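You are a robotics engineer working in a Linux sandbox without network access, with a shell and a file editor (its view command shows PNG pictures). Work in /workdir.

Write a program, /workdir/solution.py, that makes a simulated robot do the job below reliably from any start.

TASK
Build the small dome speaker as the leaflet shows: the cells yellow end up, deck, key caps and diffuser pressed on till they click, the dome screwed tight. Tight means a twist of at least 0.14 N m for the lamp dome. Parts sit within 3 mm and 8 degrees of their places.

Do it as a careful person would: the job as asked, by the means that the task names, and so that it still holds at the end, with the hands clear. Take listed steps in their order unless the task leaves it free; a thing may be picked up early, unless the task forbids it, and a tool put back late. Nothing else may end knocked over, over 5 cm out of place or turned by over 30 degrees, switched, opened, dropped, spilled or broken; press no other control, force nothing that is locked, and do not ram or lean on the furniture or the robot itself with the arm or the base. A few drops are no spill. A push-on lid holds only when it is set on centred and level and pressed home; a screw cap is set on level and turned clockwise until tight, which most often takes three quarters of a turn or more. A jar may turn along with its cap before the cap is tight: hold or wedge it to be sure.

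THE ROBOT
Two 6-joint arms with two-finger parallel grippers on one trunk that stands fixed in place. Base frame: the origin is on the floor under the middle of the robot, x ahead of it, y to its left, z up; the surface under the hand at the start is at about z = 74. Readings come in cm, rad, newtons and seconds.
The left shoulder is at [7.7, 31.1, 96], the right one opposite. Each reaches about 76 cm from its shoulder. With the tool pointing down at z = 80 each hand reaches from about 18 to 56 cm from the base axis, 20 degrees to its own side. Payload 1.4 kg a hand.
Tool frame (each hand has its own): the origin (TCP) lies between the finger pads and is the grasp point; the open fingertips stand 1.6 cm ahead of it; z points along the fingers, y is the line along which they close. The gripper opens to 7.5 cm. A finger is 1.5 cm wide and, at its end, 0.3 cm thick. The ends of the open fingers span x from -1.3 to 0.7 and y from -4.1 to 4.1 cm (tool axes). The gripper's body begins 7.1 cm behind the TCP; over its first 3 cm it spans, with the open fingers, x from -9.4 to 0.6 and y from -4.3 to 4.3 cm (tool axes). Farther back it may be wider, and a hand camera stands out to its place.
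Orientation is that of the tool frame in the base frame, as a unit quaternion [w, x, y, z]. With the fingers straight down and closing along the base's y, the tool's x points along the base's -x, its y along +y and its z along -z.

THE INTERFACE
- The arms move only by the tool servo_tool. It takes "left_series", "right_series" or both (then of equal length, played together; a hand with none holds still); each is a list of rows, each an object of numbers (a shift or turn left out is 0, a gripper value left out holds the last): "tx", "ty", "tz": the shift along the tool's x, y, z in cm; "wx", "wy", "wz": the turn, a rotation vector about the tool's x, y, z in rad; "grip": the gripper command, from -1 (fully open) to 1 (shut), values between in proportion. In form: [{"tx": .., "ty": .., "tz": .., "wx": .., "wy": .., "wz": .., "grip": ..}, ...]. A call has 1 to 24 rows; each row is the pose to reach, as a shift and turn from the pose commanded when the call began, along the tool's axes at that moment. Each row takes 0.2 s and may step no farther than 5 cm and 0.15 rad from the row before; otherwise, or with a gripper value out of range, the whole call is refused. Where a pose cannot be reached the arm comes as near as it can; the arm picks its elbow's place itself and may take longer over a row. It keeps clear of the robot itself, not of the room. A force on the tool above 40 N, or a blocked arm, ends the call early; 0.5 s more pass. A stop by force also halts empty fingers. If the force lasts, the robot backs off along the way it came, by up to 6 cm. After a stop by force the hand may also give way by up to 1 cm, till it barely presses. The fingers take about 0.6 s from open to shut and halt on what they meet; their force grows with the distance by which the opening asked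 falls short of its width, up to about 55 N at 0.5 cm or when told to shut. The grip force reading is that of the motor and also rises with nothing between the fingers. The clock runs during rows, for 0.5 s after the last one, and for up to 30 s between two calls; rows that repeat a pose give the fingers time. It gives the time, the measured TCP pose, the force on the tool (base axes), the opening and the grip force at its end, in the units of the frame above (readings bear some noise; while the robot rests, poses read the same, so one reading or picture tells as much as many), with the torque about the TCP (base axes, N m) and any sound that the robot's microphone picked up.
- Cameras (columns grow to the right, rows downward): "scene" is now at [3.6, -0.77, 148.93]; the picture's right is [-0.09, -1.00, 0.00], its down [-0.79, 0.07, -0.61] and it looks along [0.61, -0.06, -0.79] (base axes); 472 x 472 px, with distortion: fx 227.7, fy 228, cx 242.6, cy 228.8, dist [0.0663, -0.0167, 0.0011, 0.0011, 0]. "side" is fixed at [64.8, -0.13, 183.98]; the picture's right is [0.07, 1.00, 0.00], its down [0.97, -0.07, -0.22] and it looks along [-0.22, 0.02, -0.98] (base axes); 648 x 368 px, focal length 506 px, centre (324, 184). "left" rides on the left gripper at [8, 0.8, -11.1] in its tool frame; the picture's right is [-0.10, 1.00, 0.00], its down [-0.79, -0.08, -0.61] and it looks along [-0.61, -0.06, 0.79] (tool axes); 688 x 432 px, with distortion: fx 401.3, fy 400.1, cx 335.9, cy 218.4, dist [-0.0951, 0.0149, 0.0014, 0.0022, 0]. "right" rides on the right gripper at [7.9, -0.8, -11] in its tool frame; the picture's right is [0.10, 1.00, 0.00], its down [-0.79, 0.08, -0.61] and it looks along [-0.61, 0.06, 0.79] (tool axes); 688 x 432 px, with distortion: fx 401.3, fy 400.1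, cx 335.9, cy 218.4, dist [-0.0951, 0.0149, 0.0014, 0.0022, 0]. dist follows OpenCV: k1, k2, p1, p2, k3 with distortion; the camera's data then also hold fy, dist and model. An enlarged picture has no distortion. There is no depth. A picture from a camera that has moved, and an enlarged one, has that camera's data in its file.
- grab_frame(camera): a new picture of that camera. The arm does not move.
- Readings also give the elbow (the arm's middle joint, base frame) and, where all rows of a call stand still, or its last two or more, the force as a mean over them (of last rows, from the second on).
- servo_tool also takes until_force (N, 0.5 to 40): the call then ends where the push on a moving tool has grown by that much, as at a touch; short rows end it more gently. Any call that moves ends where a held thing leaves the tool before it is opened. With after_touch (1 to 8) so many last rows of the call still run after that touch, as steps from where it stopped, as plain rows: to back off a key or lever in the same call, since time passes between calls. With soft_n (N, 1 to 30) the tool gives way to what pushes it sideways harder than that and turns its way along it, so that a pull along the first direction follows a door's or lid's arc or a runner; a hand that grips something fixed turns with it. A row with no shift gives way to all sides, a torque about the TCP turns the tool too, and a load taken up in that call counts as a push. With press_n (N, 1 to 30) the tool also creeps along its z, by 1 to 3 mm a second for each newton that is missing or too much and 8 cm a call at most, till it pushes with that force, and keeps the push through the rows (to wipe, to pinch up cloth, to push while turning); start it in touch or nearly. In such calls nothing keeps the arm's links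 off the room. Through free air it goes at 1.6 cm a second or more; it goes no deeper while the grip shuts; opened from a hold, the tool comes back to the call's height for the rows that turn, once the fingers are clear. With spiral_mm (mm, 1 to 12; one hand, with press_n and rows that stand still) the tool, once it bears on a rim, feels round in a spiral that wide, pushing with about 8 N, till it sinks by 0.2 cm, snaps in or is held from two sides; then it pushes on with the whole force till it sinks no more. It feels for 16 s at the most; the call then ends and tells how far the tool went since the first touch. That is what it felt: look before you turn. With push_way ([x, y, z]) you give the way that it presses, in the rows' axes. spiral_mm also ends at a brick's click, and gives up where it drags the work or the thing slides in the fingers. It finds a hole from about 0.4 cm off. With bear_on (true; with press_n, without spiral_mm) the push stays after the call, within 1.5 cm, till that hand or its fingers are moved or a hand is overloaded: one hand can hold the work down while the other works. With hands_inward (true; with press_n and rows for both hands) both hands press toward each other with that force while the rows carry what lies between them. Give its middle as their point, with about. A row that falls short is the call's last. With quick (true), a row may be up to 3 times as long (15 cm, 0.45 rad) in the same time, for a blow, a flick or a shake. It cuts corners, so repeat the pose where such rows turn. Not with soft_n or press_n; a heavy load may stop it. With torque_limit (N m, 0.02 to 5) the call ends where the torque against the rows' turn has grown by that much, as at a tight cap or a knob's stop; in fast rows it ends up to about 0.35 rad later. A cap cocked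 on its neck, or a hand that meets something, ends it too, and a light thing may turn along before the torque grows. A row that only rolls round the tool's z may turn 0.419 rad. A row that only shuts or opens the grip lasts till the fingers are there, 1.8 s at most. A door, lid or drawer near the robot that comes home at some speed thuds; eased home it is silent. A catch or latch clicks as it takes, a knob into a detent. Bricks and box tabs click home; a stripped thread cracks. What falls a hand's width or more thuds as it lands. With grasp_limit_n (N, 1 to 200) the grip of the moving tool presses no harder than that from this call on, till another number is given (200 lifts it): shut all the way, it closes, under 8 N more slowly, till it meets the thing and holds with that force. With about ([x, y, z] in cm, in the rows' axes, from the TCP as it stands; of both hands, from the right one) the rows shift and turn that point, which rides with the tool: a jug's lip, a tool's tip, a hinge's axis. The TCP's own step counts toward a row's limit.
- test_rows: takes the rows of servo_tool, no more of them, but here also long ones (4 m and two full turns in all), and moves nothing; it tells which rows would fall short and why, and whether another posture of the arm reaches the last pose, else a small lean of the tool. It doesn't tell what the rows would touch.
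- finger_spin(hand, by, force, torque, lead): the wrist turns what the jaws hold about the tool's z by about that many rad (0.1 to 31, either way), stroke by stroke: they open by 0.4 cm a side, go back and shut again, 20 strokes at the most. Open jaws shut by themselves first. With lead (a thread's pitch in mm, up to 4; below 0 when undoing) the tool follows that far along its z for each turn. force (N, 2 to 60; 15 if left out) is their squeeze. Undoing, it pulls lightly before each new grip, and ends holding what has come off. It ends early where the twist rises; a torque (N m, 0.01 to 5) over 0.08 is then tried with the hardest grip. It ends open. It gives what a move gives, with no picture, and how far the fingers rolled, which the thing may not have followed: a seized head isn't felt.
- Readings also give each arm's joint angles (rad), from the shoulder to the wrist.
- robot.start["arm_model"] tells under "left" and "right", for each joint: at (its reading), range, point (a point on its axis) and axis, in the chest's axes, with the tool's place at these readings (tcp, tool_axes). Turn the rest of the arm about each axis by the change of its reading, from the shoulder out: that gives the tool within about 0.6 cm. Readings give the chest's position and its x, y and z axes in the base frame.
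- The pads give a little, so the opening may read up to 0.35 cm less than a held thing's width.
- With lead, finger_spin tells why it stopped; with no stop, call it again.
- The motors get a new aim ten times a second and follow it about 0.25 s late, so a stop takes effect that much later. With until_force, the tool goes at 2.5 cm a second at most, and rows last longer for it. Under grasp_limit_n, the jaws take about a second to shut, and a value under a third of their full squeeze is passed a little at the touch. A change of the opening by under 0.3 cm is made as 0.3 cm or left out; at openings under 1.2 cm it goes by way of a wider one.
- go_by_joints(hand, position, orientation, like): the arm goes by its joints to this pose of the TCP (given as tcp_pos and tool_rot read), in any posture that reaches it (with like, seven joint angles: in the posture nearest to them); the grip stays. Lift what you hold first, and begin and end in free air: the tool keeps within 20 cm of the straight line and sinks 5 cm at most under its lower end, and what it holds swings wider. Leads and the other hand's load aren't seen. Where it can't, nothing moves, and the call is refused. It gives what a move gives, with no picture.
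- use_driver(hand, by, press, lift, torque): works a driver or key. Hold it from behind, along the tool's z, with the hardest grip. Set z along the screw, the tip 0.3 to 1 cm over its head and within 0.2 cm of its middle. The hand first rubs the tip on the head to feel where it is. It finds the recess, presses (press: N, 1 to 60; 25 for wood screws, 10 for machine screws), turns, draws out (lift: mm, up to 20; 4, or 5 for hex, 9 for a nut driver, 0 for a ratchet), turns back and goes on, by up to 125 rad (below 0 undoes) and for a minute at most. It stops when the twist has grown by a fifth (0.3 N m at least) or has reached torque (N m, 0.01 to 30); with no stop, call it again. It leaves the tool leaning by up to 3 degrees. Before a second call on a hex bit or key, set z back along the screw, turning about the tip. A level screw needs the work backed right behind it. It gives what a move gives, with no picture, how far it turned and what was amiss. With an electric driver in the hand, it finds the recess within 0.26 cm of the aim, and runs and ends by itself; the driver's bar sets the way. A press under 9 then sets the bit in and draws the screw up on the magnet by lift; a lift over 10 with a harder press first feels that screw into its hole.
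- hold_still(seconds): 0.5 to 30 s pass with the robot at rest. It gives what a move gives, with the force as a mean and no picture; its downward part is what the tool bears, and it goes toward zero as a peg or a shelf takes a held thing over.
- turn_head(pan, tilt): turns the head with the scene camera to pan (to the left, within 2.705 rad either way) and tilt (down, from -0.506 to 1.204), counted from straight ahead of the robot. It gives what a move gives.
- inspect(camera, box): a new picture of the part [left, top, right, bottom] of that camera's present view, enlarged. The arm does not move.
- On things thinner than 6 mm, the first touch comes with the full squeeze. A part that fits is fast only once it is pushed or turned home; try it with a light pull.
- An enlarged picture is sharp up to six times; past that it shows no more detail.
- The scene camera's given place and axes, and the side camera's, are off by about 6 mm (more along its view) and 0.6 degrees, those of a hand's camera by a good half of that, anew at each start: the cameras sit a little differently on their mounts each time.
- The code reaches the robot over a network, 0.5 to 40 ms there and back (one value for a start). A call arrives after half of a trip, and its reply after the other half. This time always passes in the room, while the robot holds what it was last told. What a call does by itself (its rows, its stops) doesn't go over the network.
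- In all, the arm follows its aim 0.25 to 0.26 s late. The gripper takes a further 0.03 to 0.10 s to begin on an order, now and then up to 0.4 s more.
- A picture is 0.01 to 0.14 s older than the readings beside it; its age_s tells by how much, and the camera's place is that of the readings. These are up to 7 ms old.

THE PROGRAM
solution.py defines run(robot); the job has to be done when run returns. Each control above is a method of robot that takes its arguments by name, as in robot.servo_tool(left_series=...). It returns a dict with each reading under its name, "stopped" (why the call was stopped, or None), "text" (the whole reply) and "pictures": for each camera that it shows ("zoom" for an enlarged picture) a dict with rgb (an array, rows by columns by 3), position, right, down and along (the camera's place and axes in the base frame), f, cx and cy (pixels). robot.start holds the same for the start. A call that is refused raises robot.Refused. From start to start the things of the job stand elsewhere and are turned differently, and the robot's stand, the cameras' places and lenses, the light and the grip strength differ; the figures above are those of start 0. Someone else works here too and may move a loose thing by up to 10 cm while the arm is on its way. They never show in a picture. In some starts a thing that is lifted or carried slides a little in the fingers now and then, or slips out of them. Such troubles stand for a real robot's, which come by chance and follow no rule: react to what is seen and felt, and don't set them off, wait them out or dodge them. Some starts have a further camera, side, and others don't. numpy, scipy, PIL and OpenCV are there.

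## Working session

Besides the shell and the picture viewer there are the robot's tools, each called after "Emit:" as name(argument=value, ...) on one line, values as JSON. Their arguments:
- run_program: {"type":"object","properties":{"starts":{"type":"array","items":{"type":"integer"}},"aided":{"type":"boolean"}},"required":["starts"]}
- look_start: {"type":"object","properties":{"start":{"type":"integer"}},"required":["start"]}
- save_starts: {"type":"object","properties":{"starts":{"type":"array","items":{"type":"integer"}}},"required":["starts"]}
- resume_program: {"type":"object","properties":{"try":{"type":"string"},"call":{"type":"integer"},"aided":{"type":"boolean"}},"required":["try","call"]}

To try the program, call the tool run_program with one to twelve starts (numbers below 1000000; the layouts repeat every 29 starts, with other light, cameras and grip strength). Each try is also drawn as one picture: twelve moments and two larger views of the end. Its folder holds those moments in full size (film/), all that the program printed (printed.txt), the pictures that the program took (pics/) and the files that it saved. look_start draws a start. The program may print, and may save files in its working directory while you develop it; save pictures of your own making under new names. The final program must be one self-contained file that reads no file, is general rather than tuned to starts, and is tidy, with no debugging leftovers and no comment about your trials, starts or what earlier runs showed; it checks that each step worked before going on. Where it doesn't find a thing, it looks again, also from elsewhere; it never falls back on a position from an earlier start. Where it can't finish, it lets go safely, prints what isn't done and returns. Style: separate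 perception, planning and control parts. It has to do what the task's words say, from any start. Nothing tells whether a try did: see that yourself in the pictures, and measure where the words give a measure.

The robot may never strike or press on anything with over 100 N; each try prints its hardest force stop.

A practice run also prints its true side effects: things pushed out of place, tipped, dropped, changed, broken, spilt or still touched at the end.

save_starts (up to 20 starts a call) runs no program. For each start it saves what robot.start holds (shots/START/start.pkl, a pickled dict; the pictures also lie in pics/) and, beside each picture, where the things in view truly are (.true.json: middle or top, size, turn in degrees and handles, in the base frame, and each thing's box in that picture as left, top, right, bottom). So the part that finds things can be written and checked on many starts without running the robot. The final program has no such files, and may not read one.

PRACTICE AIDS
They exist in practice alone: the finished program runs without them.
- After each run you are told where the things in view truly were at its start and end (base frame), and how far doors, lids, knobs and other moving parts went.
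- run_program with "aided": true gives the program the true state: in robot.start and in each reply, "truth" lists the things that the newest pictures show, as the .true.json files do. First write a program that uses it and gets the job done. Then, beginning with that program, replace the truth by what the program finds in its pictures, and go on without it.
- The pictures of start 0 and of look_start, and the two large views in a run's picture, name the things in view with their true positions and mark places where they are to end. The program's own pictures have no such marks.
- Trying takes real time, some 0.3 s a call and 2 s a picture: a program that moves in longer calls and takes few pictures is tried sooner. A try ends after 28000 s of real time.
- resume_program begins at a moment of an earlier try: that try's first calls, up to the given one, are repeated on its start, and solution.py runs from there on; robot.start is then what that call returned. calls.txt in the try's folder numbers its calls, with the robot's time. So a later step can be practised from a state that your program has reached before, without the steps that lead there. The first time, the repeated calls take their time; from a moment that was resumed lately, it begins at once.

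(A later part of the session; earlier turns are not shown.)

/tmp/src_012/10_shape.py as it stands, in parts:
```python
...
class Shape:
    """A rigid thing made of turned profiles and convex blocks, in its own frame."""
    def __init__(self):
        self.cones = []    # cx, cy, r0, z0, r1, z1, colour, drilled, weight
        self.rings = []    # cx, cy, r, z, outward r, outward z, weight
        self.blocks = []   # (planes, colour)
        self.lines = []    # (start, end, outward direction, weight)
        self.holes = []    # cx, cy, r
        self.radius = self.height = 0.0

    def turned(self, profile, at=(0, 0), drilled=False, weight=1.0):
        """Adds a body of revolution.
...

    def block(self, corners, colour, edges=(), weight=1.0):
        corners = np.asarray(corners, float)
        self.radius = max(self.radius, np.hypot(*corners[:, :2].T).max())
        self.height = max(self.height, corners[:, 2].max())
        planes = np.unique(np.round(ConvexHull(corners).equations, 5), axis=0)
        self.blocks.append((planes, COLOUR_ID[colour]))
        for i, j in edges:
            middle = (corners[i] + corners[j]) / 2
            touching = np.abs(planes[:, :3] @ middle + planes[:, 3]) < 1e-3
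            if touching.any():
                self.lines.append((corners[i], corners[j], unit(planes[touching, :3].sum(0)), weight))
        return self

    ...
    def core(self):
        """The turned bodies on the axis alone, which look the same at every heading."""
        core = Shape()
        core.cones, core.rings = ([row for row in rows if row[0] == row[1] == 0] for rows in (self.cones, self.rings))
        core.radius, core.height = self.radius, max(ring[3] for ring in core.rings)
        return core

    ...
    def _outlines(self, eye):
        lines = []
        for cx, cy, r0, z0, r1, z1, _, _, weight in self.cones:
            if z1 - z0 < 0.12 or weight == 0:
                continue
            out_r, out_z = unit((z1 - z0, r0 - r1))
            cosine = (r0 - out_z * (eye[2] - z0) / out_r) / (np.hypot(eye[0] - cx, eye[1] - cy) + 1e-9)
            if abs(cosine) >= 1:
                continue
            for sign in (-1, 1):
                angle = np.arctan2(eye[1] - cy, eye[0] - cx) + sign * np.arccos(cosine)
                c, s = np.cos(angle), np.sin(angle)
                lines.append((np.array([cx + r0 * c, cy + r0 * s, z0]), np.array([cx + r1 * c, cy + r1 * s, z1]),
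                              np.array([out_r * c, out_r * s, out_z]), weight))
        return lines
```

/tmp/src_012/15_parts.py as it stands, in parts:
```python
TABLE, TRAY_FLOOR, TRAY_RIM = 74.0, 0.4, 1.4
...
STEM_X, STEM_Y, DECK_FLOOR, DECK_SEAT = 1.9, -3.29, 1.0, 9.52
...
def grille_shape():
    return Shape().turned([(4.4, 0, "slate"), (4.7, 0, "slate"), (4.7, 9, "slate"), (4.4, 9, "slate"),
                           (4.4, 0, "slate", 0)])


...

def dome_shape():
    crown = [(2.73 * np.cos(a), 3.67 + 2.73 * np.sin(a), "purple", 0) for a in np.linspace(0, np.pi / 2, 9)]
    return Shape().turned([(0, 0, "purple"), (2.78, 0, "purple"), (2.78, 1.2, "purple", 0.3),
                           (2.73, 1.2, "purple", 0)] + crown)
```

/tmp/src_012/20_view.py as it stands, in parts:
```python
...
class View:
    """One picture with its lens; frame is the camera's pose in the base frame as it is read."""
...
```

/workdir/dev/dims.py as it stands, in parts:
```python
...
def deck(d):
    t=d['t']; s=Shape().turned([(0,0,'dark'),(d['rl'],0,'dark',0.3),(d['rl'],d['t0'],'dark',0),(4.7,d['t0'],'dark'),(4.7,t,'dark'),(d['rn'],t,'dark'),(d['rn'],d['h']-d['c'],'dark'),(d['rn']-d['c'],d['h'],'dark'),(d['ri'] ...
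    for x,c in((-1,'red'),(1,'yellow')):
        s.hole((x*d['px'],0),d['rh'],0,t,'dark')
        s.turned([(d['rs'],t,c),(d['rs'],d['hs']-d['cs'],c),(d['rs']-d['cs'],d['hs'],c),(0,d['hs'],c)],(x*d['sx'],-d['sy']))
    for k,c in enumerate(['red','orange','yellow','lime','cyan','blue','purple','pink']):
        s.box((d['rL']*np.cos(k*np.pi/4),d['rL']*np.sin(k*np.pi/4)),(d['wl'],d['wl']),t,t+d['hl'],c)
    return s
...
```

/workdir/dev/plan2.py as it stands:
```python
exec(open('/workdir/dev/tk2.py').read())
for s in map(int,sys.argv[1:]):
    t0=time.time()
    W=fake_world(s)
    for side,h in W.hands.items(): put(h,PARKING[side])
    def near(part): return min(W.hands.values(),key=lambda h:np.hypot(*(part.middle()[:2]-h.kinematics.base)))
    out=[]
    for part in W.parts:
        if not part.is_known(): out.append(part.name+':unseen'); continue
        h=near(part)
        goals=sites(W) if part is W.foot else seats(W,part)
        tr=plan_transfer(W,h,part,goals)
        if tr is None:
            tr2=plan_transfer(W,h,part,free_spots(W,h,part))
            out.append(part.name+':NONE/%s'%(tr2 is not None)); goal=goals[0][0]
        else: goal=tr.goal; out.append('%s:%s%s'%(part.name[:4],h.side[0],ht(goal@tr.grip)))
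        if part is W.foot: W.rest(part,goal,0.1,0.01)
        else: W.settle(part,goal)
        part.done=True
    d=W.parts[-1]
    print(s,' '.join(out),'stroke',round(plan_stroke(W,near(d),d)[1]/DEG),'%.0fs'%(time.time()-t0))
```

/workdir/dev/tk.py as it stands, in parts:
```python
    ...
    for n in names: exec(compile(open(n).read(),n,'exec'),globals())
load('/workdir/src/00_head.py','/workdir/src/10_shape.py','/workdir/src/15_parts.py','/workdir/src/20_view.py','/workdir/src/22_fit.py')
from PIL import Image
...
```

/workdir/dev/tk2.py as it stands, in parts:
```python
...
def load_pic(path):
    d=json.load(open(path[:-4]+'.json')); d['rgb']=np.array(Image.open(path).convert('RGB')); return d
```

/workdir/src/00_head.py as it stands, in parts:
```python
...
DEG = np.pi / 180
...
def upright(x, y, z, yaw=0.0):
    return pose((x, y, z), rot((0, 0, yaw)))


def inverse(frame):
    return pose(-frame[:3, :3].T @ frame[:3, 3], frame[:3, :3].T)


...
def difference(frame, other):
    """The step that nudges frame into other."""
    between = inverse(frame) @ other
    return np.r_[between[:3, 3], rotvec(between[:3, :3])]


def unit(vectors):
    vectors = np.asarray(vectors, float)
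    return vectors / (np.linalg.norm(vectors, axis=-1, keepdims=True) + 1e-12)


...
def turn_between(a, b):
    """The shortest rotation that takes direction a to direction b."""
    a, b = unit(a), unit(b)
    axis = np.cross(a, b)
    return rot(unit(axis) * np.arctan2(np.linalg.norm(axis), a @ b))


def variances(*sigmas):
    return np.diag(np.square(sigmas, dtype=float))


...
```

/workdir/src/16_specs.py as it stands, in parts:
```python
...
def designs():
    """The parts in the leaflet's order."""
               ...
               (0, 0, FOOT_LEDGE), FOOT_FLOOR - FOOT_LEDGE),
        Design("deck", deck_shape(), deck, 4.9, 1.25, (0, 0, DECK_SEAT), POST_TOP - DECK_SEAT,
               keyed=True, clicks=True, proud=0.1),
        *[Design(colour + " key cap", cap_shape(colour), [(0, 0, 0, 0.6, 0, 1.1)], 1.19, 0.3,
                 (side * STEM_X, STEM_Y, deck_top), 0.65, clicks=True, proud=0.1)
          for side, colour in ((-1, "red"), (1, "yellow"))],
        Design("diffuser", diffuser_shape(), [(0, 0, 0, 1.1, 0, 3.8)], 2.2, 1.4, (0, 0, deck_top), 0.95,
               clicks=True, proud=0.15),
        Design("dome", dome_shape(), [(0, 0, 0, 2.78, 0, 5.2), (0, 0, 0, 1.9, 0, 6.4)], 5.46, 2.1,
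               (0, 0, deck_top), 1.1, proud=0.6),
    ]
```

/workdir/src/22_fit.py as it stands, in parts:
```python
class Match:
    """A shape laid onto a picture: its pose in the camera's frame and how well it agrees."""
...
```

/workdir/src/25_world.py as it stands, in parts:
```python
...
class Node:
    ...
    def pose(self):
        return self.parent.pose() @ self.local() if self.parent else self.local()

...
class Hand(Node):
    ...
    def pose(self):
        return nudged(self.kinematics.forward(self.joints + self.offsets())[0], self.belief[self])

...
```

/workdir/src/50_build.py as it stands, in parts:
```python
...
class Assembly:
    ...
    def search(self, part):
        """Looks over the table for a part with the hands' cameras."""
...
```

View /tmp/m.png

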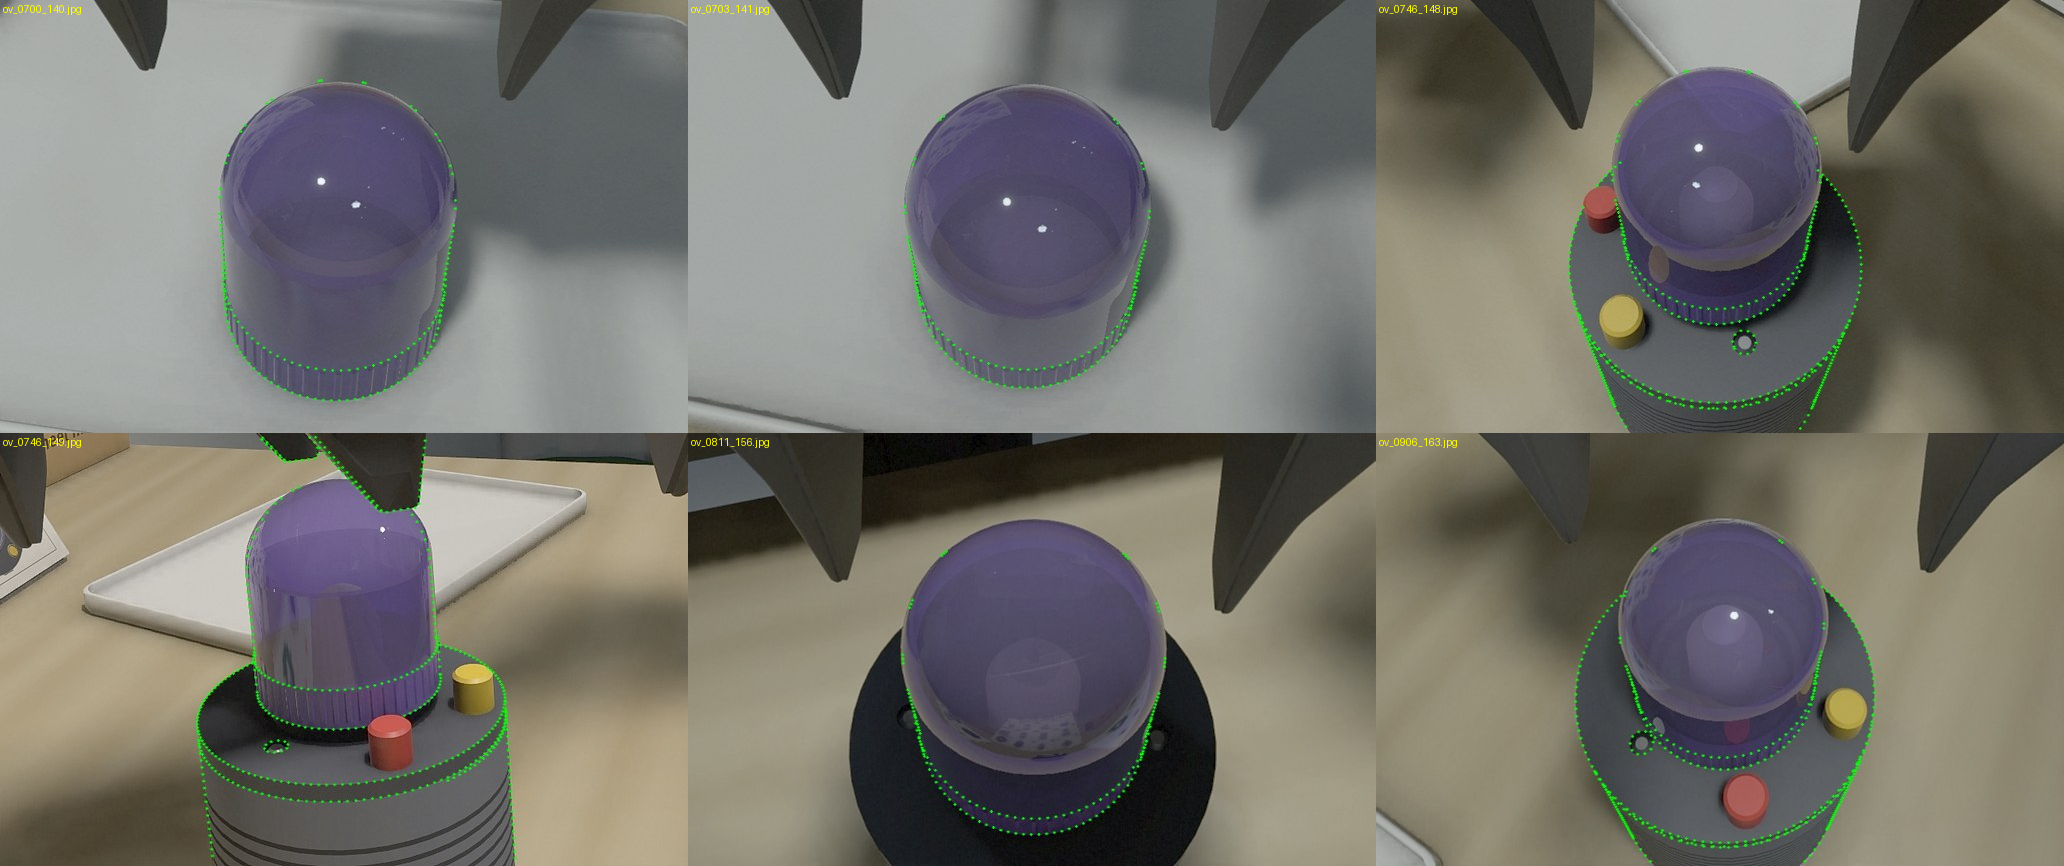

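```bash
cd /workdir; grep -h -A12 'STEP fit dome' runs/016_start*/log.txt | grep clamp; python3 - <<'EOF'
def sub(path,a,b):
    s=open(path).read(); assert s.count(a)==1,(path,a,s.count(a)); open(path,'w').write(s.replace(a,b))
sub('src/10_shape.py',"""        self.holes = []    # cx, cy, r
""","""        self.holes = []    # cx, cy, r
        self.crowns = []   # z and r of a half ball on the axis, whose outline the cones do not give
""")
sub('src/10_shape.py',"""                              np.array([out_r * c, out_r * s, out_z]), weight))
        return lines""","""                              np.array([out_r * c, out_r * s, out_z]), weight))
        for z, r in self.crowns:
            middle, angles = np.array([0, 0, z]), np.linspace(0, 2 * np.pi, 49)
            sine = r / np.linalg.norm(eye - middle)
            circle = np.c_[np.sqrt(max(1 - sine ** 2, 0)) * np.c_[np.cos(angles), np.sin(angles)], np.full(49, sine)]
            rim = circle @ turn_between((0, 0, 1), eye - middle).T
            lines += [(middle + r * a, middle + r * b, unit(a + b), 1.0) for a, b in zip(rim, rim[1:]) if a[2] > 0]
        return lines""")
sub('src/10_shape.py',"""        core.radius, core.height = self.radius, max(ring[3] for ring in core.rings)
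""","""        core.radius, core.height = self.radius, max(max(cone[3], cone[5]) for cone in core.cones)
        core.crowns = self.crowns
""")
sub('src/10_shape.py',"""    def block(self,""","""    def crown(self, z, radius, colour):
        self.crowns.append((z, radius))
        arc = np.linspace(0, np.pi / 2, 9)
        return self.turned([(radius * np.cos(a), z + radius * np.sin(a), colour) for a in arc], weight=0.0)

    def block(self,""")
sub('src/15_parts.py',"""def dome_shape():
    crown = [(2.73 * np.cos(a), 3.67 + 2.73 * np.sin(a), "purple", 0) for a in np.linspace(0, np.pi / 2, 9)]
    return Shape().turned([(0, 0, "purple"), (2.78, 0, "purple"), (2.78, 1.2, "purple", 0.3),
                           (2.73, 1.2, "purple", 0)] + crown)
""","""def dome_shape(R=2.73, K=2.78, H=6.4):
    return Shape().turned([(0, 0, "purple"), (K, 0, "purple"), (K, 1.2, "purple", 0.3),
                           (R, 1.2, "purple", 0), (R, H - R, "purple", 0)]).crown(H - R, R, "purple")
""")
EOF
cat > dev/dome2.py <<'EOF'
exec(open('/workdir/dev/tk2.py').read())
import re
D=designs(); deck=[d for d in D if d.name=='deck'][0]
data=[]
for run in ('016_start3','016_start4','016_start7','016_start12'):
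    fs=sorted(glob.glob(f'/workdir/runs/{run}/pics/*_zoom.png'),key=lambda f:int(os.path.basename(f).split('_')[0]))[-2:]
    line=[l for l in open(f'/workdir/runs/{run}/log.txt') if 'DONE dome' in l][-1]
    m=re.search(r"\('lamp deck', \[(.*?)\], (\S+?)\)",line); c=np.array(eval(m.group(1))); yaw=float(m.group(2))
    for f in fs:
        v=View(load_pic(f)); fr=inverse(v.frame)@upright(c[0],c[1],TABLE+DECK_SEAT,yaw*DEG)
        sp=variances(1,1,1,.05,.05,.05)
        for it in range(3):
            m=Match(v,deck.shape,fr,sp,[(dome_shape(),fr@pose((0,0,1))),(grille_shape(),fr@pose((0,0,-8.52)))]); fr=m.frame; sp=variances(.3,.3,.3,.02,.02,.02)
        print(f[-25:],'%.2f'%m.score); 
        if m.score>0.45: data.append((v,fr))
for R,K,H in [(2.73,2.78,6.4),(2.76,2.8,6.4),(2.78,2.8,6.4),(2.8,2.82,6.4),(2.78,2.8,6.3),(2.78,2.8,6.5)]:
    ds=[];sc=[]
    for v,fr in data:
        g=fr@pose((0,0,1)); m=Match(v,dome_shape(R,K,H),g,variances(.2,.2,.3,.02,.02,.02),[(deck.shape,fr)]); ds.append(difference(g,m.frame)[:3]); sc.append(m.score)
    ds=np.array(ds); print(R,K,H,'score %.3f'%np.mean(sc),'dz',ds[:,2],'xy',np.hypot(ds[:,0],ds[:,1]))
EOF
python3 dev/dome2.py
```

```text
[709 667s] clamp gap 5.41
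[716 671s] clamp gap 5.47
[696 650s] clamp gap 5.46
[711 674s] clamp gap 5.51
[747 724s] clamp gap 5.47
_start3/pics/999_zoom.png 0.55
start3/pics/1000_zoom.png 0.55
_start4/pics/989_zoom.png 0.56
_start4/pics/990_zoom.png 0.50
_start7/pics/995_zoom.png 0.32
_start7/pics/996_zoom.png 0.52
start12/pics/989_zoom.png 0.61
start12/pics/990_zoom.png 0.47
2.73 2.78 6.4 score 0.499 dz [0.54 0.18 0.47 0.28 0.23 0.65 0.07] xy [0.14 0.31 0.13 0.47 0.41 0.16 0.08]
2.76 2.8 6.4 score 0.527 dz [0.4  0.2  0.31 0.21 0.17 0.49 0.22] xy [0.09 0.32 0.07 0.31 0.25 0.11 0.32]
2.78 2.8 6.4 score 0.554 dz [0.31 0.18 0.26 0.17 0.21 0.39 0.19] xy [0.07 0.27 0.06 0.25 0.27 0.09 0.28]
2.8 2.82 6.4 score 0.562 dz [0.21 0.13 0.15 0.11 0.16 0.28 0.15] xy [0.04 0.14 0.01 0.09 0.12 0.05 0.15]
2.78 2.8 6.3 score 0.528 dz [0.4  0.33 0.34 0.31 0.35 0.46 0.34] xy [0.09 0.48 0.09 0.4  0.43 0.11 0.48]
2.78 2.8 6.5 score 0.544 dz [ 0.22  0.17  0.17  0.18 -0.02  0.31  0.16] xy [0.05 0.26 0.03 0.26 0.02 0.07 0.25]
```

```bash
cd /workdir; sed -i 's/^for R,K,H in .*/for R,K,H in [(2.81,2.82,6.4),(2.82,2.83,6.4),(2.83,2.84,6.4),(2.82,2.82,6.45),(2.81,2.84,6.45),(2.84,2.85,6.4)]:/' dev/dome2.py; python3 dev/dome2.py | tail -6
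```

```text
2.81 2.82 6.4 score 0.559 dz [0.17 0.11 0.11 0.1  0.14 0.23 0.13] xy [0.03 0.11 0.01 0.07 0.09 0.04 0.13]
2.82 2.83 6.4 score 0.553 dz [0.12 0.09 0.06 0.08 0.12 0.18 0.12] xy [0.03 0.05 0.02 0.01 0.03 0.02 0.09]
2.83 2.84 6.4 score 0.545 dz [0.07 0.07 0.   0.06 0.1  0.13 0.1 ] xy [0.05 0.01 0.04 0.06 0.03 0.03 0.04]
2.82 2.82 6.45 score 0.558 dz [0.07 0.03 0.03 0.02 0.06 0.14 0.04] xy [0.04 0.02 0.02 0.03 0.01 0.03 0.03]
2.81 2.84 6.45 score 0.562 dz [0.11 0.03 0.05 0.01 0.06 0.19 0.05] xy [0.05 0.02 0.04 0.1  0.07 0.02 0.02]
2.84 2.85 6.4 score 0.533 dz [ 0.02  0.06 -0.05  0.03  0.08  0.07  0.09] xy [0.06 0.04 0.07 0.12 0.07 0.04 0.01]
```

```bash
cd /workdir; python3 - <<'EOF'
def sub(path,a,b):
    s=open(path).read(); assert s.count(a)==1,(path,a,s.count(a)); open(path,'w').write(s.replace(a,b))
sub('src/15_parts.py',"""def dome_shape(R=2.73, K=2.78, H=6.4):
    return Shape().turned([(0, 0, "purple"), (K, 0, "purple"), (K, 1.2, "purple", 0.3),
                           (R, 1.2, "purple", 0), (R, H - R, "purple", 0)]).crown(H - R, R, "purple")
""","""def dome_shape():
    wall = [(0, 0, "purple"), (2.83, 0, "purple"), (2.83, 1.2, "purple", 0.3), (2.82, 1.2, "purple", 0),
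            (2.82, 3.62, "purple", 0)]
    return Shape().turned(wall).crown(3.62, 2.82, "purple")
""")
sub('src/16_specs.py',"""[(0, 0, 0, 2.78, 0, 5.2), (0, 0, 0, 1.9, 0, 6.4)], 5.46, 2.1,""","""[(0, 0, 0, 2.83, 0, 5.2), (0, 0, 0, 2.3, 0, 6.4)], 5.64, 2.1,""")
EOF
python3 dev/plan2.py 0; ./mk.sh dev/tail.py
```

```text
0 foot:r(130, 8) cell:l(40, 4) cell:l(-50, 0) boar:l(-90, 4) spac:l(-50, 4) spac:l(-50, 4) driv:l(50, 12) gril:r(40, 16) deck:r(30, 4) red :r(130, 4) yell:r(30, 4) diff:r(50, 8) dome:r(50, 8) stroke 225 16s
2126 solution.py
```

Emit:
run_program(starts=[5,13,14,15,16,17,18,19,29,30,31,35], aided=true)

```text
start 5: the program ran to its end; ended at 933 s after 964 calls; force stops 0; side effects: none; picture: runs/017_start5/film.png
truly, at the start (base frame, cm): speaker foot middle [58.7, 3.0, 79.2], turned 27.0 degrees; battery cell middle [44.7, 22.7, 76.1], turned -90.0 degrees; battery cell middle [44.7, 17.2, 76.1], turned -90.0 degrees; circuit board middle [54.0, 23.2, 75.1], turned -65.0 degrees; spacer sleeve middle [44.7, 33.7, 75.2], turned -90.0 degrees; spacer sleeve middle [44.7, 28.2, 75.2], turned -90.0 degrees; speaker driver middle [54.0, 35.2, 75.4], turned -120.0 degrees; grille sleeve middle [54.0, -41.3, 78.9], turned -93.0 degrees; lamp deck middle [55.1, -26.9, 75.4], turned -58.0 degrees; light key cap middle [45.7, -26.3, 74.9], turned -93.0 degrees; light diffuser middle [44.7, -43.8, 76.3], turned -93.0 degrees; lamp dome middle [46.2, -34.1, 77.6], turned -93.0 degrees; right speaker tray middle [51.3, -33.1, 74.7], turned -93.0 degrees; left speaker tray middle [50.5, 27.7, 74.7], turned -90.0 degrees
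truly, at the end (base frame, cm): speaker foot middle [29.7, 1.0, 79.2], turned -76.0 degrees; battery cell middle [27.4, 1.8, 77.5], turned 153.0 degrees; battery cell middle [28.1, -0.7, 77.5], turned -109.0 degrees; circuit board middle [29.7, 1.0, 80.2], turned -76.0 degrees; spacer sleeve middle [28.9, 4.1, 80.5], turned -139.0 degrees; spacer sleeve middle [30.5, -2.1, 80.5], turned -139.0 degrees; speaker driver middle [29.7, 1.0, 82.3], turned -76.0 degrees; grille sleeve middle [29.7, 1.0, 79.5], turned -32.0 degrees; lamp deck middle [29.7, 1.0, 84.6], turned -76.0 degrees; power key cap middle [26.1, 2.1, 85.1], turned -111.0 degrees; light key cap middle [27.0, -1.6, 85.1], turned -61.0 degrees; light diffuser middle [29.7, 1.0, 86.4], turned -12.0 degrees; lamp dome middle [29.7, 1.0, 87.7], turned -27.0 degrees; right speaker tray middle [51.3, -33.2, 74.7], turned -93.0 degrees; left speaker tray middle [50.5, 27.7, 74.7], turned -90.0 degrees
The speaker is built.

start 13: the program ran to its end; ended at 923 s after 943 calls; force stops 0; side effects: none; picture: runs/017_start13/film.png
truly, at the start (base frame, cm): speaker foot middle [56.0, -5.7, 79.2], turned 103.0 degrees; battery cell middle [44.7, 12.7, 76.1], turned -90.0 degrees; battery cell middle [44.7, 7.2, 76.1], turned -90.0 degrees; circuit board middle [54.0, 13.2, 75.1], turned -65.0 degrees; spacer sleeve middle [44.7, 18.2, 75.2], turned -90.0 degrees; speaker driver middle [54.0, 25.2, 75.4], turned -120.0 degrees; grille sleeve middle [55.3, -49.1, 78.9], turned -86.0 degrees; lamp deck middle [54.5, -34.6, 75.4], turned -51.0 degrees; light key cap middle [45.0, -35.4, 74.9], turned -86.0 degrees; light diffuser middle [46.3, -52.8, 76.3], turned -86.0 degrees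; lamp dome middle [46.6, -43.0, 77.6], turned -86.0 degrees; left speaker tray middle [50.5, 17.7, 74.7], turned -90.0 degrees; right speaker tray middle [51.5, -41.4, 74.7], turned -86.0 degrees
truly, at the end (base frame, cm): speaker foot middle [33.2, -1.6, 79.2], turned -116.0 degrees; battery cell middle [30.8, -1.9, 77.5], turned -146.0 degrees; battery cell middle [32.0, 0.5, 77.5], turned -44.0 degrees; circuit board middle [33.2, -1.6, 80.2], turned -116.0 degrees; spacer sleeve middle [34.6, 1.3, 80.5], turned -124.0 degrees; speaker driver middle [33.2, -1.6, 82.3], turned -116.0 degrees; grille sleeve middle [33.1, -1.6, 79.5], turned -32.0 degrees; lamp deck middle [33.2, -1.6, 84.6], turned -117.0 degrees; power key cap middle [31.1, 1.6, 85.1], turned 19.0 degrees; light key cap middle [29.4, -1.8, 85.1], turned -72.0 degrees; light diffuser middle [33.2, -1.6, 86.4], turned -12.0 degrees; lamp dome middle [33.2, -1.6, 87.7], turned -31.0 degrees; right speaker tray middle [51.5, -41.4, 74.7], turned -86.0 degrees; left speaker tray middle [50.5, 17.7, 74.7], turned -90.0 degrees
The speaker is built.

start 14: the program ran to its end; ended at 917 s after 945 calls; force stops 0; side effects: none; picture: runs/017_start14/film.png
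truly, at the start (base frame, cm): speaker foot middle [51.3, -7.7, 79.2], turned -89.0 degrees; battery cell middle [44.7, 12.7, 76.1], turned -90.0 degrees; battery cell middle [44.7, 7.2, 76.1], turned -90.0 degrees; circuit board middle [54.0, 13.2, 75.1], turned -65.0 degrees; spacer sleeve middle [44.7, 23.7, 75.2], turned -90.0 degrees; spacer sleeve middle [44.7, 18.2, 75.2], turned -90.0 degrees; speaker driver middle [54.0, 25.2, 75.4], turned -120.0 degrees; grille sleeve middle [55.3, -50.1, 78.9], turned -85.0 degrees; lamp deck middle [54.4, -35.6, 75.4], turned -50.0 degrees; power key cap middle [44.5, -31.9, 74.9], turned -85.0 degrees; light key cap middle [44.9, -36.4, 74.9], turned -85.0 degrees; light diffuser middle [46.4, -53.9, 76.3], turned -85.0 degrees; lamp dome middle [46.6, -44.0, 77.6], turned -85.0 degrees; left speaker tray middle [50.5, 17.7, 74.7], turned -90.0 degrees; right speaker tray middle [51.5, -42.4, 74.7], turned -85.0 degrees
truly, at the end (base frame, cm): speaker foot middle [30.4, -0.8, 79.2], turned -84.0 degrees; battery cell middle [28.5, -2.4, 77.5], turned -112.0 degrees; battery cell middle [28.3, 0.3, 77.5], turned 167.0 degrees; circuit board middle [30.3, -0.8, 80.2], turned -84.0 degrees; spacer sleeve middle [30.7, -4.0, 80.5], turned -139.0 degrees; spacer sleeve middle [30.0, 2.4, 80.5], turned -124.0 degrees; speaker driver middle [30.4, -0.8, 82.3], turned -84.0 degrees; grille sleeve middle [30.4, -0.8, 79.5], turned -26.0 degrees; lamp deck middle [30.4, -0.8, 84.6], turned -84.0 degrees; power key cap middle [26.9, 0.8, 85.1], turned -87.0 degrees; light key cap middle [27.3, -3.0, 85.1], turned -37.0 degrees; light diffuser middle [30.4, -0.8, 86.4], turned -17.0 degrees; lamp dome middle [30.4, -0.8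, 87.7], turned -27.0 degrees; right speaker tray middle [51.4, -42.4, 74.7], turned -85.0 degrees; left speaker tray middle [50.5, 17.7, 74.7], turned -90.0 degrees
The speaker is built.

start 15: the program ran to its end; ended at 906 s after 931 calls; force stops 0; side effects: none; picture: runs/017_start15/film.png
truly, at the start (base frame, cm): speaker foot middle [53.5, -6.0, 79.2], turned -78.0 degrees; battery cell middle [49.7, 17.7, 76.1], turned -90.0 degrees; battery cell middle [49.7, 12.2, 76.1], turned -90.0 degrees; circuit board middle [59.0, 18.2, 75.1], turned -65.0 degrees; spacer sleeve middle [49.7, 23.2, 75.2], turned -90.0 degrees; speaker driver middle [59.0, 30.2, 75.4], turned -120.0 degrees; grille sleeve middle [59.0, -43.3, 78.9], turned -90.0 degrees; lamp deck middle [59.3, -28.8, 75.4], turned -55.0 degrees; light diffuser middle [49.8, -46.2, 76.3], turned -90.0 degrees; lamp dome middle [50.8, -36.4, 77.6], turned -90.0 degrees; right speaker tray middle [55.8, -35.3, 74.7], turned -90.0 degrees; left speaker tray middle [55.5, 22.7, 74.7], turned -90.0 degrees
truly, at the end (base frame, cm): speaker foot middle [31.9, -0.5, 79.2], turned -84.0 degrees; battery cell middle [29.8, 0.6, 77.5], turned 147.0 degrees; battery cell middle [30.0, -2.1, 77.5], turned -116.0 degrees; circuit board middle [31.8, -0.5, 80.2], turned -84.0 degrees; spacer sleeve middle [31.6, 2.6, 80.5], turned -135.0 degrees; speaker driver middle [31.9, -0.5, 82.3], turned -84.0 degrees; grille sleeve middle [31.9, -0.5, 79.5], turned -46.0 degrees; lamp deck middle [31.9, -0.5, 84.6], turned -85.0 degrees; power key cap middle [28.4, 1.1, 85.1], turned -116.0 degrees; light key cap middle [28.8, -2.7, 85.1], turned -56.0 degrees; light diffuser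 middle [31.9, -0.5, 86.4], turned -8.0 degrees; lamp dome middle [31.9, -0.5, 87.7], turned -37.0 degrees; right speaker tray middle [55.8, -35.3, 74.7], turned -90.0 degrees
The speaker is built.

start 16: the program ran to its end; ended at 931 s after 948 calls; force stops 0; side effects: none; picture: runs/017_start16/film.png
truly, at the start (base frame, cm): speaker foot middle [56.7, -7.6, 79.2], turned 152.0 degrees; battery cell middle [44.7, 12.7, 76.1], turned -90.0 degrees; battery cell middle [44.7, 7.2, 76.1], turned -90.0 degrees; circuit board middle [54.0, 13.2, 75.1], turned -65.0 degrees; spacer sleeve middle [44.7, 23.7, 75.2], turned -90.0 degrees; spacer sleeve middle [44.7, 18.2, 75.2], turned -90.0 degrees; speaker driver middle [54.0, 25.2, 75.4], turned -120.0 degrees; grille sleeve middle [52.2, -47.5, 78.9], turned -95.0 degrees; lamp deck middle [53.8, -33.1, 75.4], turned -60.0 degrees; power key cap middle [44.8, -27.8, 74.9], turned -95.0 degrees; light key cap middle [44.4, -32.2, 74.9], turned -95.0 degrees; light diffuser middle [42.8, -49.7, 76.3], turned -95.0 degrees; lamp dome middle [44.7, -40.0, 77.6], turned -95.0 degrees; left speaker tray middle [50.5, 17.7, 74.7], turned -90.0 degrees; right speaker tray middle [49.7, -39.3, 74.7], turned -95.0 degrees
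truly, at the end (base frame, cm): speaker foot middle [33.0, -1.0, 79.2], turned -97.0 degrees; battery cell middle [31.3, 0.6, 77.5], turned -39.0 degrees; battery cell middle [30.9, -2.0, 77.5], turned -118.0 degrees; circuit board middle [33.0, -0.9, 80.2], turned -97.0 degrees; spacer sleeve middle [33.5, 2.2, 80.5], turned -134.0 degrees; spacer sleeve middle [32.7, -4.1, 80.5], turned -128.0 degrees; speaker driver middle [33.1, -0.9, 82.3], turned -97.0 degrees; grille sleeve middle [33.0, -1.0, 79.5], turned -34.0 degrees; lamp deck middle [33.0, -1.0, 84.6], turned -98.0 degrees; power key cap middle [30.0, 1.4, 85.1], turned 26.0 degrees; light key cap middle [29.5, -2.4, 85.1], turned -64.0 degrees; light diffuser middle [33.0, -1.0, 86.4], turned -25.0 degrees; lamp dome middle [33.0, -1.0, 87.7], turned -36.0 degrees; right speaker tray middle [49.7, -39.3, 74.7], turned -95.0 degrees; left speaker tray middle [50.5, 17.7, 74.7], turned -90.0 degrees
The speaker is built.

start 17: the program ran to its end; ended at 902 s after 928 calls; force stops 0; side effects: none; picture: runs/017_start17/film.png
truly, at the start (base frame, cm): speaker foot middle [51.6, -12.0, 79.2], turned 125.0 degrees; battery cell middle [49.7, 17.7, 76.1], turned -90.0 degrees; battery cell middle [49.7, 12.2, 76.1], turned -90.0 degrees; circuit board middle [59.0, 18.2, 75.1], turned -65.0 degrees; spacer sleeve middle [49.7, 28.7, 75.2], turned -90.0 degrees; speaker driver middle [59.0, 30.2, 75.4], turned -120.0 degrees; grille sleeve middle [57.1, -43.6, 78.9], turned -95.0 degrees; lamp deck middle [58.7, -29.1, 75.4], turned -60.0 degrees; light diffuser middle [47.7, -45.8, 76.3], turned -95.0 degrees; lamp dome middle [49.5, -36.1, 77.6], turned -95.0 degrees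; left speaker tray middle [55.5, 22.7, 74.7], turned -90.0 degrees; right speaker tray middle [54.6, -35.3, 74.7], turned -95.0 degrees
truly, at the end (base frame, cm): speaker foot middle [32.8, 0.0, 79.2], turned -94.0 degrees; battery cell middle [30.7, -1.2, 77.5], turned -132.0 degrees; battery cell middle [30.9, 1.5, 77.5], turned 146.0 degrees; circuit board middle [32.8, 0.0, 80.2], turned -94.0 degrees; spacer sleeve middle [33.0, 3.2, 80.5], turned -144.0 degrees; speaker driver middle [32.8, 0.0, 82.3], turned -94.0 degrees; grille sleeve middle [32.8, 0.0, 79.5], turned -37.0 degrees; lamp deck middle [32.8, 0.0, 84.6], turned -94.0 degrees; power key cap middle [29.7, 2.1, 85.1], turned 23.0 degrees; light key cap middle [29.4, -1.6, 85.1], turned -67.0 degrees; light diffuser middle [32.8, 0.0, 86.4], turned -28.0 degrees; lamp dome middle [32.8, 0.0, 87.7], turned -37.0 degrees; right speaker tray middle [54.6, -35.3, 74.7], turned -95.0 degrees; left speaker tray middle [55.5, 22.7, 74.7], turned -90.0 degrees
The speaker is built.

start 18: the program ran to its end; ended at 932 s after 961 calls; force stops 0; side effects: none; picture: runs/017_start18/film.png
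truly, at the start (base frame, cm): speaker foot middle [49.1, -10.9, 79.2], turned -108.0 degrees; battery cell middle [44.7, 12.7, 76.1], turned -90.0 degrees; battery cell middle [44.7, 7.2, 76.1], turned -90.0 degrees; circuit board middle [54.0, 13.2, 75.1], turned -65.0 degrees; spacer sleeve middle [44.7, 23.7, 75.2], turned -90.0 degrees; spacer sleeve middle [44.7, 18.2, 75.2], turned -90.0 degrees; speaker driver middle [54.0, 25.2, 75.4], turned -120.0 degrees; grille sleeve middle [53.4, -48.0, 78.9], turned -94.0 degrees; lamp deck middle [54.6, -33.6, 75.4], turned -59.0 degrees; light diffuser middle [44.0, -50.4, 76.3], turned -94.0 degrees; lamp dome middle [45.6, -40.7, 77.6], turned -94.0 degrees; right speaker tray middle [50.7, -39.9, 74.7], turned -94.0 degrees; left speaker tray middle [50.5, 17.7, 74.7], turned -90.0 degrees
truly, at the end (base frame, cm): speaker foot middle [32.2, -0.7, 79.2], turned -87.0 degrees; battery cell middle [30.2, 0.6, 77.5], turned 163.0 degrees; battery cell middle [30.3, -2.1, 77.5], turned -106.0 degrees; circuit board middle [32.3, -0.7, 80.2], turned -87.0 degrees; spacer sleeve middle [32.4, -3.9, 80.5], turned -138.0 degrees; spacer sleeve middle [32.1, 2.5, 80.5], turned -128.0 degrees; speaker driver middle [32.2, -0.7, 82.3], turned -88.0 degrees; grille sleeve middle [32.2, -0.7, 79.5], turned -29.0 degrees; lamp deck middle [32.2, -0.7, 84.6], turned -87.0 degrees; power key cap middle [28.8, 1.0, 85.1], turned -112.0 degrees; light key cap middle [29.0, -2.8, 85.1], turned -51.0 degrees; light diffuser middle [32.2, -0.7, 86.4], turned -1.0 degrees; lamp dome middle [32.2, -0.7, 87.7], turned -42.0 degrees; right speaker tray middle [50.7, -39.8, 74.7], turned -94.0 degrees; left speaker tray middle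 [50.5, 17.7, 74.7], turned -90.0 degrees
676 the dome is not where it was
The speaker is built.

start 19: the program ran to its end; ended at 891 s after 940 calls; force stops 0; side effects: none; picture: runs/017_start19/film.png
truly, at the start (base frame, cm): speaker foot middle [56.3, -7.9, 79.2], turned 22.0 degrees; battery cell middle [44.7, 12.7, 76.1], turned -90.0 degrees; battery cell middle [44.7, 7.2, 76.1], turned -90.0 degrees; circuit board middle [54.0, 13.2, 75.1], turned -65.0 degrees; spacer sleeve middle [44.7, 23.7, 75.2], turned -90.0 degrees; spacer sleeve middle [44.7, 18.2, 75.2], turned -90.0 degrees; speaker driver middle [54.0, 25.2, 75.4], turned -120.0 degrees; grille sleeve middle [54.4, -48.9, 78.9], turned -92.0 degrees; lamp deck middle [55.1, -34.4, 75.4], turned -57.0 degrees; power key cap middle [45.7, -29.7, 74.9], turned -92.0 degrees; light key cap middle [45.6, -34.1, 74.9], turned -92.0 degrees; light diffuser middle [45.1, -51.6, 76.3], turned -92.0 degrees; lamp dome middle [46.4, -41.9, 77.6], turned -92.0 degrees; right speaker tray middle [51.4, -40.8, 74.7], turned -92.0 degrees; left speaker tray middle [50.5, 17.7, 74.7], turned -90.0 degrees
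truly, at the end (base frame, cm): speaker foot middle [30.7, -0.2, 79.2], turned -64.0 degrees; battery cell middle [28.3, 0.1, 77.5], turned 177.0 degrees; battery cell middle [29.5, -2.3, 77.5], turned -81.0 degrees; circuit board middle [30.7, -0.2, 80.2], turned -64.0 degrees; spacer sleeve middle [32.1, -3.1, 80.5], turned -126.0 degrees; spacer sleeve middle [29.3, 2.7, 80.5], turned -126.0 degrees; speaker driver middle [30.6, -0.2, 82.3], turned -64.0 degrees; grille sleeve middle [30.7, -0.2, 79.5], turned -13.0 degrees; lamp deck middle [30.7, -0.2, 84.6], turned -64.0 degrees; power key cap middle [26.9, 0.1, 85.1], turned -83.0 degrees; light key cap middle [28.5, -3.3, 85.1], turned -23.0 degrees; light diffuser middle [30.7, -0.2, 86.4], turned -24.0 degrees; lamp dome middle [30.7, -0.2, 87.7], turned -21.0 degrees; right speaker tray middle [51.4, -40.8, 74.7], turned -92.0 degrees; left speaker tray middle [50.5, 17.7, 74.7], turned -90.0 degrees
The speaker is built.

start 29: the program ran to its end; ended at 932 s after 967 calls; force stops 0; side effects: none; picture: runs/017_start29/film.png
truly, at the start (base frame, cm): speaker foot middle [49.0, -6.7, 79.2], turned 94.0 degrees; battery cell middle [44.7, 22.7, 76.1], turned -90.0 degrees; battery cell middle [44.7, 17.2, 76.1], turned -90.0 degrees; circuit board middle [54.0, 23.2, 75.1], turned -65.0 degrees; spacer sleeve middle [44.7, 33.7, 75.2], turned -90.0 degrees; speaker driver middle [54.0, 35.2, 75.4], turned -120.0 degrees; grille sleeve middle [50.4, -40.2, 78.9], turned -102.0 degrees; lamp deck middle [53.7, -26.1, 75.4], turned -67.0 degrees; power key cap middle [45.4, -19.7, 74.9], turned -102.0 degrees; light key cap middle [44.4, -24.1, 74.9], turned -102.0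 degrees; light diffuser middle [40.7, -41.2, 76.3], turned -102.0 degrees; lamp dome middle [43.8, -31.8, 77.6], turned -102.0 degrees; right speaker tray middle [48.9, -31.7, 74.7], turned -102.0 degrees; left speaker tray middle [50.5, 27.7, 74.7], turned -90.0 degrees
truly, at the end (base frame, cm): speaker foot middle [33.2, -0.2, 79.2], turned -84.0 degrees; battery cell middle [31.0, 0.9, 77.5], turned 145.0 degrees; battery cell middle [31.3, -1.8, 77.5], turned -115.0 degrees; circuit board middle [33.2, -0.2, 80.2], turned -85.0 degrees; spacer sleeve middle [32.9, 2.9, 80.5], turned -136.0 degrees; speaker driver middle [33.2, -0.3, 82.3], turned -84.0 degrees; grille sleeve middle [33.2, -0.3, 79.5], turned -45.0 degrees; lamp deck middle [33.2, -0.2, 84.6], turned -84.0 degrees; power key cap middle [29.7, 1.3, 85.1], turned -127.0 degrees; light key cap middle [30.1, -2.5, 85.1], turned -77.0 degrees; light diffuser middle [33.2, -0.2, 86.4], turned -37.0 degrees; lamp dome middle [33.2, -0.2, 87.7], turned -49.0 degrees; right speaker tray middle [48.9, -31.7, 74.7], turned -102.0 degrees; left speaker tray middle [50.5, 27.7, 74.7], turned -90.0 degrees
308 the spacer is not where it was
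The speaker is built.

start 30: the program ran to its end; ended at 923 s after 937 calls; force stops 0; side effects: none; picture: runs/017_start30/film.png
truly, at the start (base frame, cm): speaker foot middle [57.6, -11.0, 79.2], turned 130.0 degrees; battery cell middle [44.7, 12.7, 76.1], turned -90.0 degrees; battery cell middle [44.7, 7.2, 76.1], turned -90.0 degrees; circuit board middle [54.0, 13.2, 75.1], turned -65.0 degrees; spacer sleeve middle [44.7, 23.7, 75.2], turned -90.0 degrees; spacer sleeve middle [44.7, 18.2, 75.2], turned -90.0 degrees; speaker driver middle [54.0, 25.2, 75.4], turned -120.0 degrees; grille sleeve middle [56.3, -47.7, 78.9], turned -85.0 degrees; lamp deck middle [55.3, -33.3, 75.4], turned -50.0 degrees; power key cap middle [45.4, -29.7, 74.9], turned -85.0 degrees; light key cap middle [45.8, -34.2, 74.9], turned -85.0 degrees; light diffuser middle [47.5, -51.6, 76.3], turned -85.0 degrees; lamp dome middle [47.5, -41.7, 77.6], turned -85.0 degrees; right speaker tray middle [52.4, -40.1, 74.7], turned -85.0 degrees; left speaker tray middle [50.5, 17.7, 74.7], turned -90.0 degrees
truly, at the end (base frame, cm): speaker foot middle [32.8, -1.7, 79.2], turned -115.0 degrees; battery cell middle [31.5, 0.3, 77.5], turned -45.0 degrees; battery cell middle [30.4, -2.1, 77.5], turned -135.0 degrees; circuit board middle [32.7, -1.7, 80.2], turned -115.0 degrees; spacer sleeve middle [34.1, 1.2, 80.5], turned -146.0 degrees; spacer sleeve middle [31.4, -4.6, 80.5], turned -138.0 degrees; speaker driver middle [32.8, -1.7, 82.3], turned -115.0 degrees; grille sleeve middle [32.8, -1.7, 79.5], turned -32.0 degrees; lamp deck middle [32.8, -1.7, 84.6], turned -115.0 degrees; power key cap middle [30.5, 1.4, 85.1], turned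 19.0 degrees; light key cap middle [29.0, -2.1, 85.1], turned -61.0 degrees; light diffuser middle [32.8, -1.7, 86.4], turned -21.0 degrees; lamp dome middle [32.8, -1.7, 87.7], turned -29.0 degrees; right speaker tray middle [52.4, -40.1, 74.7], turned -85.0 degrees
The speaker is built.

start 31: the program ran to its end; ended at 911 s after 941 calls; force stops 0; side effects: none; picture: runs/017_start31/film.png
truly, at the start (base frame, cm): speaker foot middle [48.2, -15.2, 79.2], turned -96.0 degrees; battery cell middle [44.7, 7.7, 76.1], turned -90.0 degrees; battery cell middle [44.7, 2.2, 76.1], turned -90.0 degrees; circuit board middle [54.0, 8.2, 75.1], turned -65.0 degrees; spacer sleeve middle [44.7, 18.7, 75.2], turned -90.0 degrees; spacer sleeve middle [44.7, 13.2, 75.2], turned -90.0 degrees; speaker driver middle [54.0, 20.2, 75.4], turned -120.0 degrees; grille sleeve middle [53.0, -52.8, 78.9], turned -99.0 degrees; lamp deck middle [55.5, -38.5, 75.4], turned -64.0 degrees; power key cap middle [46.8, -32.6, 74.9], turned -99.0 degrees; light diffuser middle [43.4, -54.3, 76.3], turned -99.0 degrees; lamp dome middle [45.9, -44.8, 77.6], turned -99.0 degrees; right speaker tray middle [51.1, -44.4, 74.7], turned -99.0 degrees; left speaker tray middle [50.5, 12.7, 74.7], turned -90.0 degrees
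truly, at the end (base frame, cm): speaker foot middle [32.5, -1.6, 79.2], turned -96.0 degrees; battery cell middle [30.4, -2.7, 77.5], turned -116.0 degrees; battery cell middle [30.6, 0.0, 77.5], turned 154.0 degrees; circuit board middle [32.5, -1.6, 80.2], turned -96.0 degrees; spacer sleeve middle [32.8, 1.6, 80.5], turned -136.0 degrees; spacer sleeve middle [32.1, -4.7, 80.5], turned -135.0 degrees; speaker driver middle [32.5, -1.6, 82.3], turned -96.0 degrees; grille sleeve middle [32.5, -1.6, 79.5], turned -44.0 degrees; lamp deck middle [32.5, -1.6, 84.6], turned -96.0 degrees; power key cap middle [29.4, 0.6, 85.1], turned -125.0 degrees; light key cap middle [29.0, -3.1, 85.1], turned -65.0 degrees; light diffuser middle [32.5, -1.6, 86.4], turned -26.0 degrees; lamp dome middle [32.5, -1.6, 87.7], turned -45.0 degrees; right speaker tray middle [51.1, -44.4, 74.7], turned -99.0 degrees
The speaker is built.

start 35: the program ran to its end; ended at 949 s after 970 calls; force stops 0; side effects: none; picture: runs/017_start35/film.png
truly, at the start (base frame, cm): speaker foot middle [54.3, -13.7, 79.2], turned -90.0 degrees; battery cell middle [49.7, 7.7, 76.1], turned -90.0 degrees; battery cell middle [49.7, 2.2, 76.1], turned -90.0 degrees; circuit board middle [59.0, 8.2, 75.1], turned -65.0 degrees; spacer sleeve middle [49.7, 18.7, 75.2], turned -90.0 degrees; spacer sleeve middle [49.7, 13.2, 75.2], turned -90.0 degrees; speaker driver middle [59.0, 20.2, 75.4], turned -120.0 degrees; grille sleeve middle [59.7, -55.2, 78.9], turned -94.0 degrees; lamp deck middle [60.9, -40.7, 75.4], turned -59.0 degrees; power key cap middle [51.8, -35.6, 74.9], turned -94.0 degrees; light key cap middle [51.5, -40.1, 74.9], turned -94.0 degrees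; light diffuser middle [50.3, -57.5, 76.3], turned -94.0 degrees; lamp dome middle [51.9, -47.8, 77.6], turned -94.0 degrees; right speaker tray middle [57.0, -47.0, 74.7], turned -94.0 degrees; left speaker tray middle [55.5, 12.7, 74.7], turned -90.0 degrees
truly, at the end (base frame, cm): speaker foot middle [32.7, -2.0, 79.2], turned -102.0 degrees; battery cell middle [31.0, -0.3, 77.5], turned 146.0 degrees; battery cell middle [30.5, -2.9, 77.5], turned 137.0 degrees; circuit board middle [32.7, -2.0, 80.2], turned -102.0 degrees; spacer sleeve middle [33.3, 1.1, 80.5], turned -152.0 degrees; spacer sleeve middle [32.0, -5.1, 80.5], turned -144.0 degrees; speaker driver middle [32.6, -2.0, 82.3], turned -102.0 degrees; grille sleeve middle [32.6, -2.0, 79.5], turned -67.0 degrees; lamp deck middle [32.7, -2.0, 84.6], turned -101.0 degrees; power key cap middle [29.8, 0.5, 85.1], turned 23.0 degrees; light key cap middle [29.1, -3.2, 85.1], turned -66.0 degrees; light diffuser middle [32.7, -2.0, 86.4], turned -36.0 degrees; lamp dome middle [32.7, -2.0, 87.7], turned -47.0 degrees; right speaker tray middle [57.0, -47.0, 74.7], turned -94.0 degrees
The speaker is built.
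```

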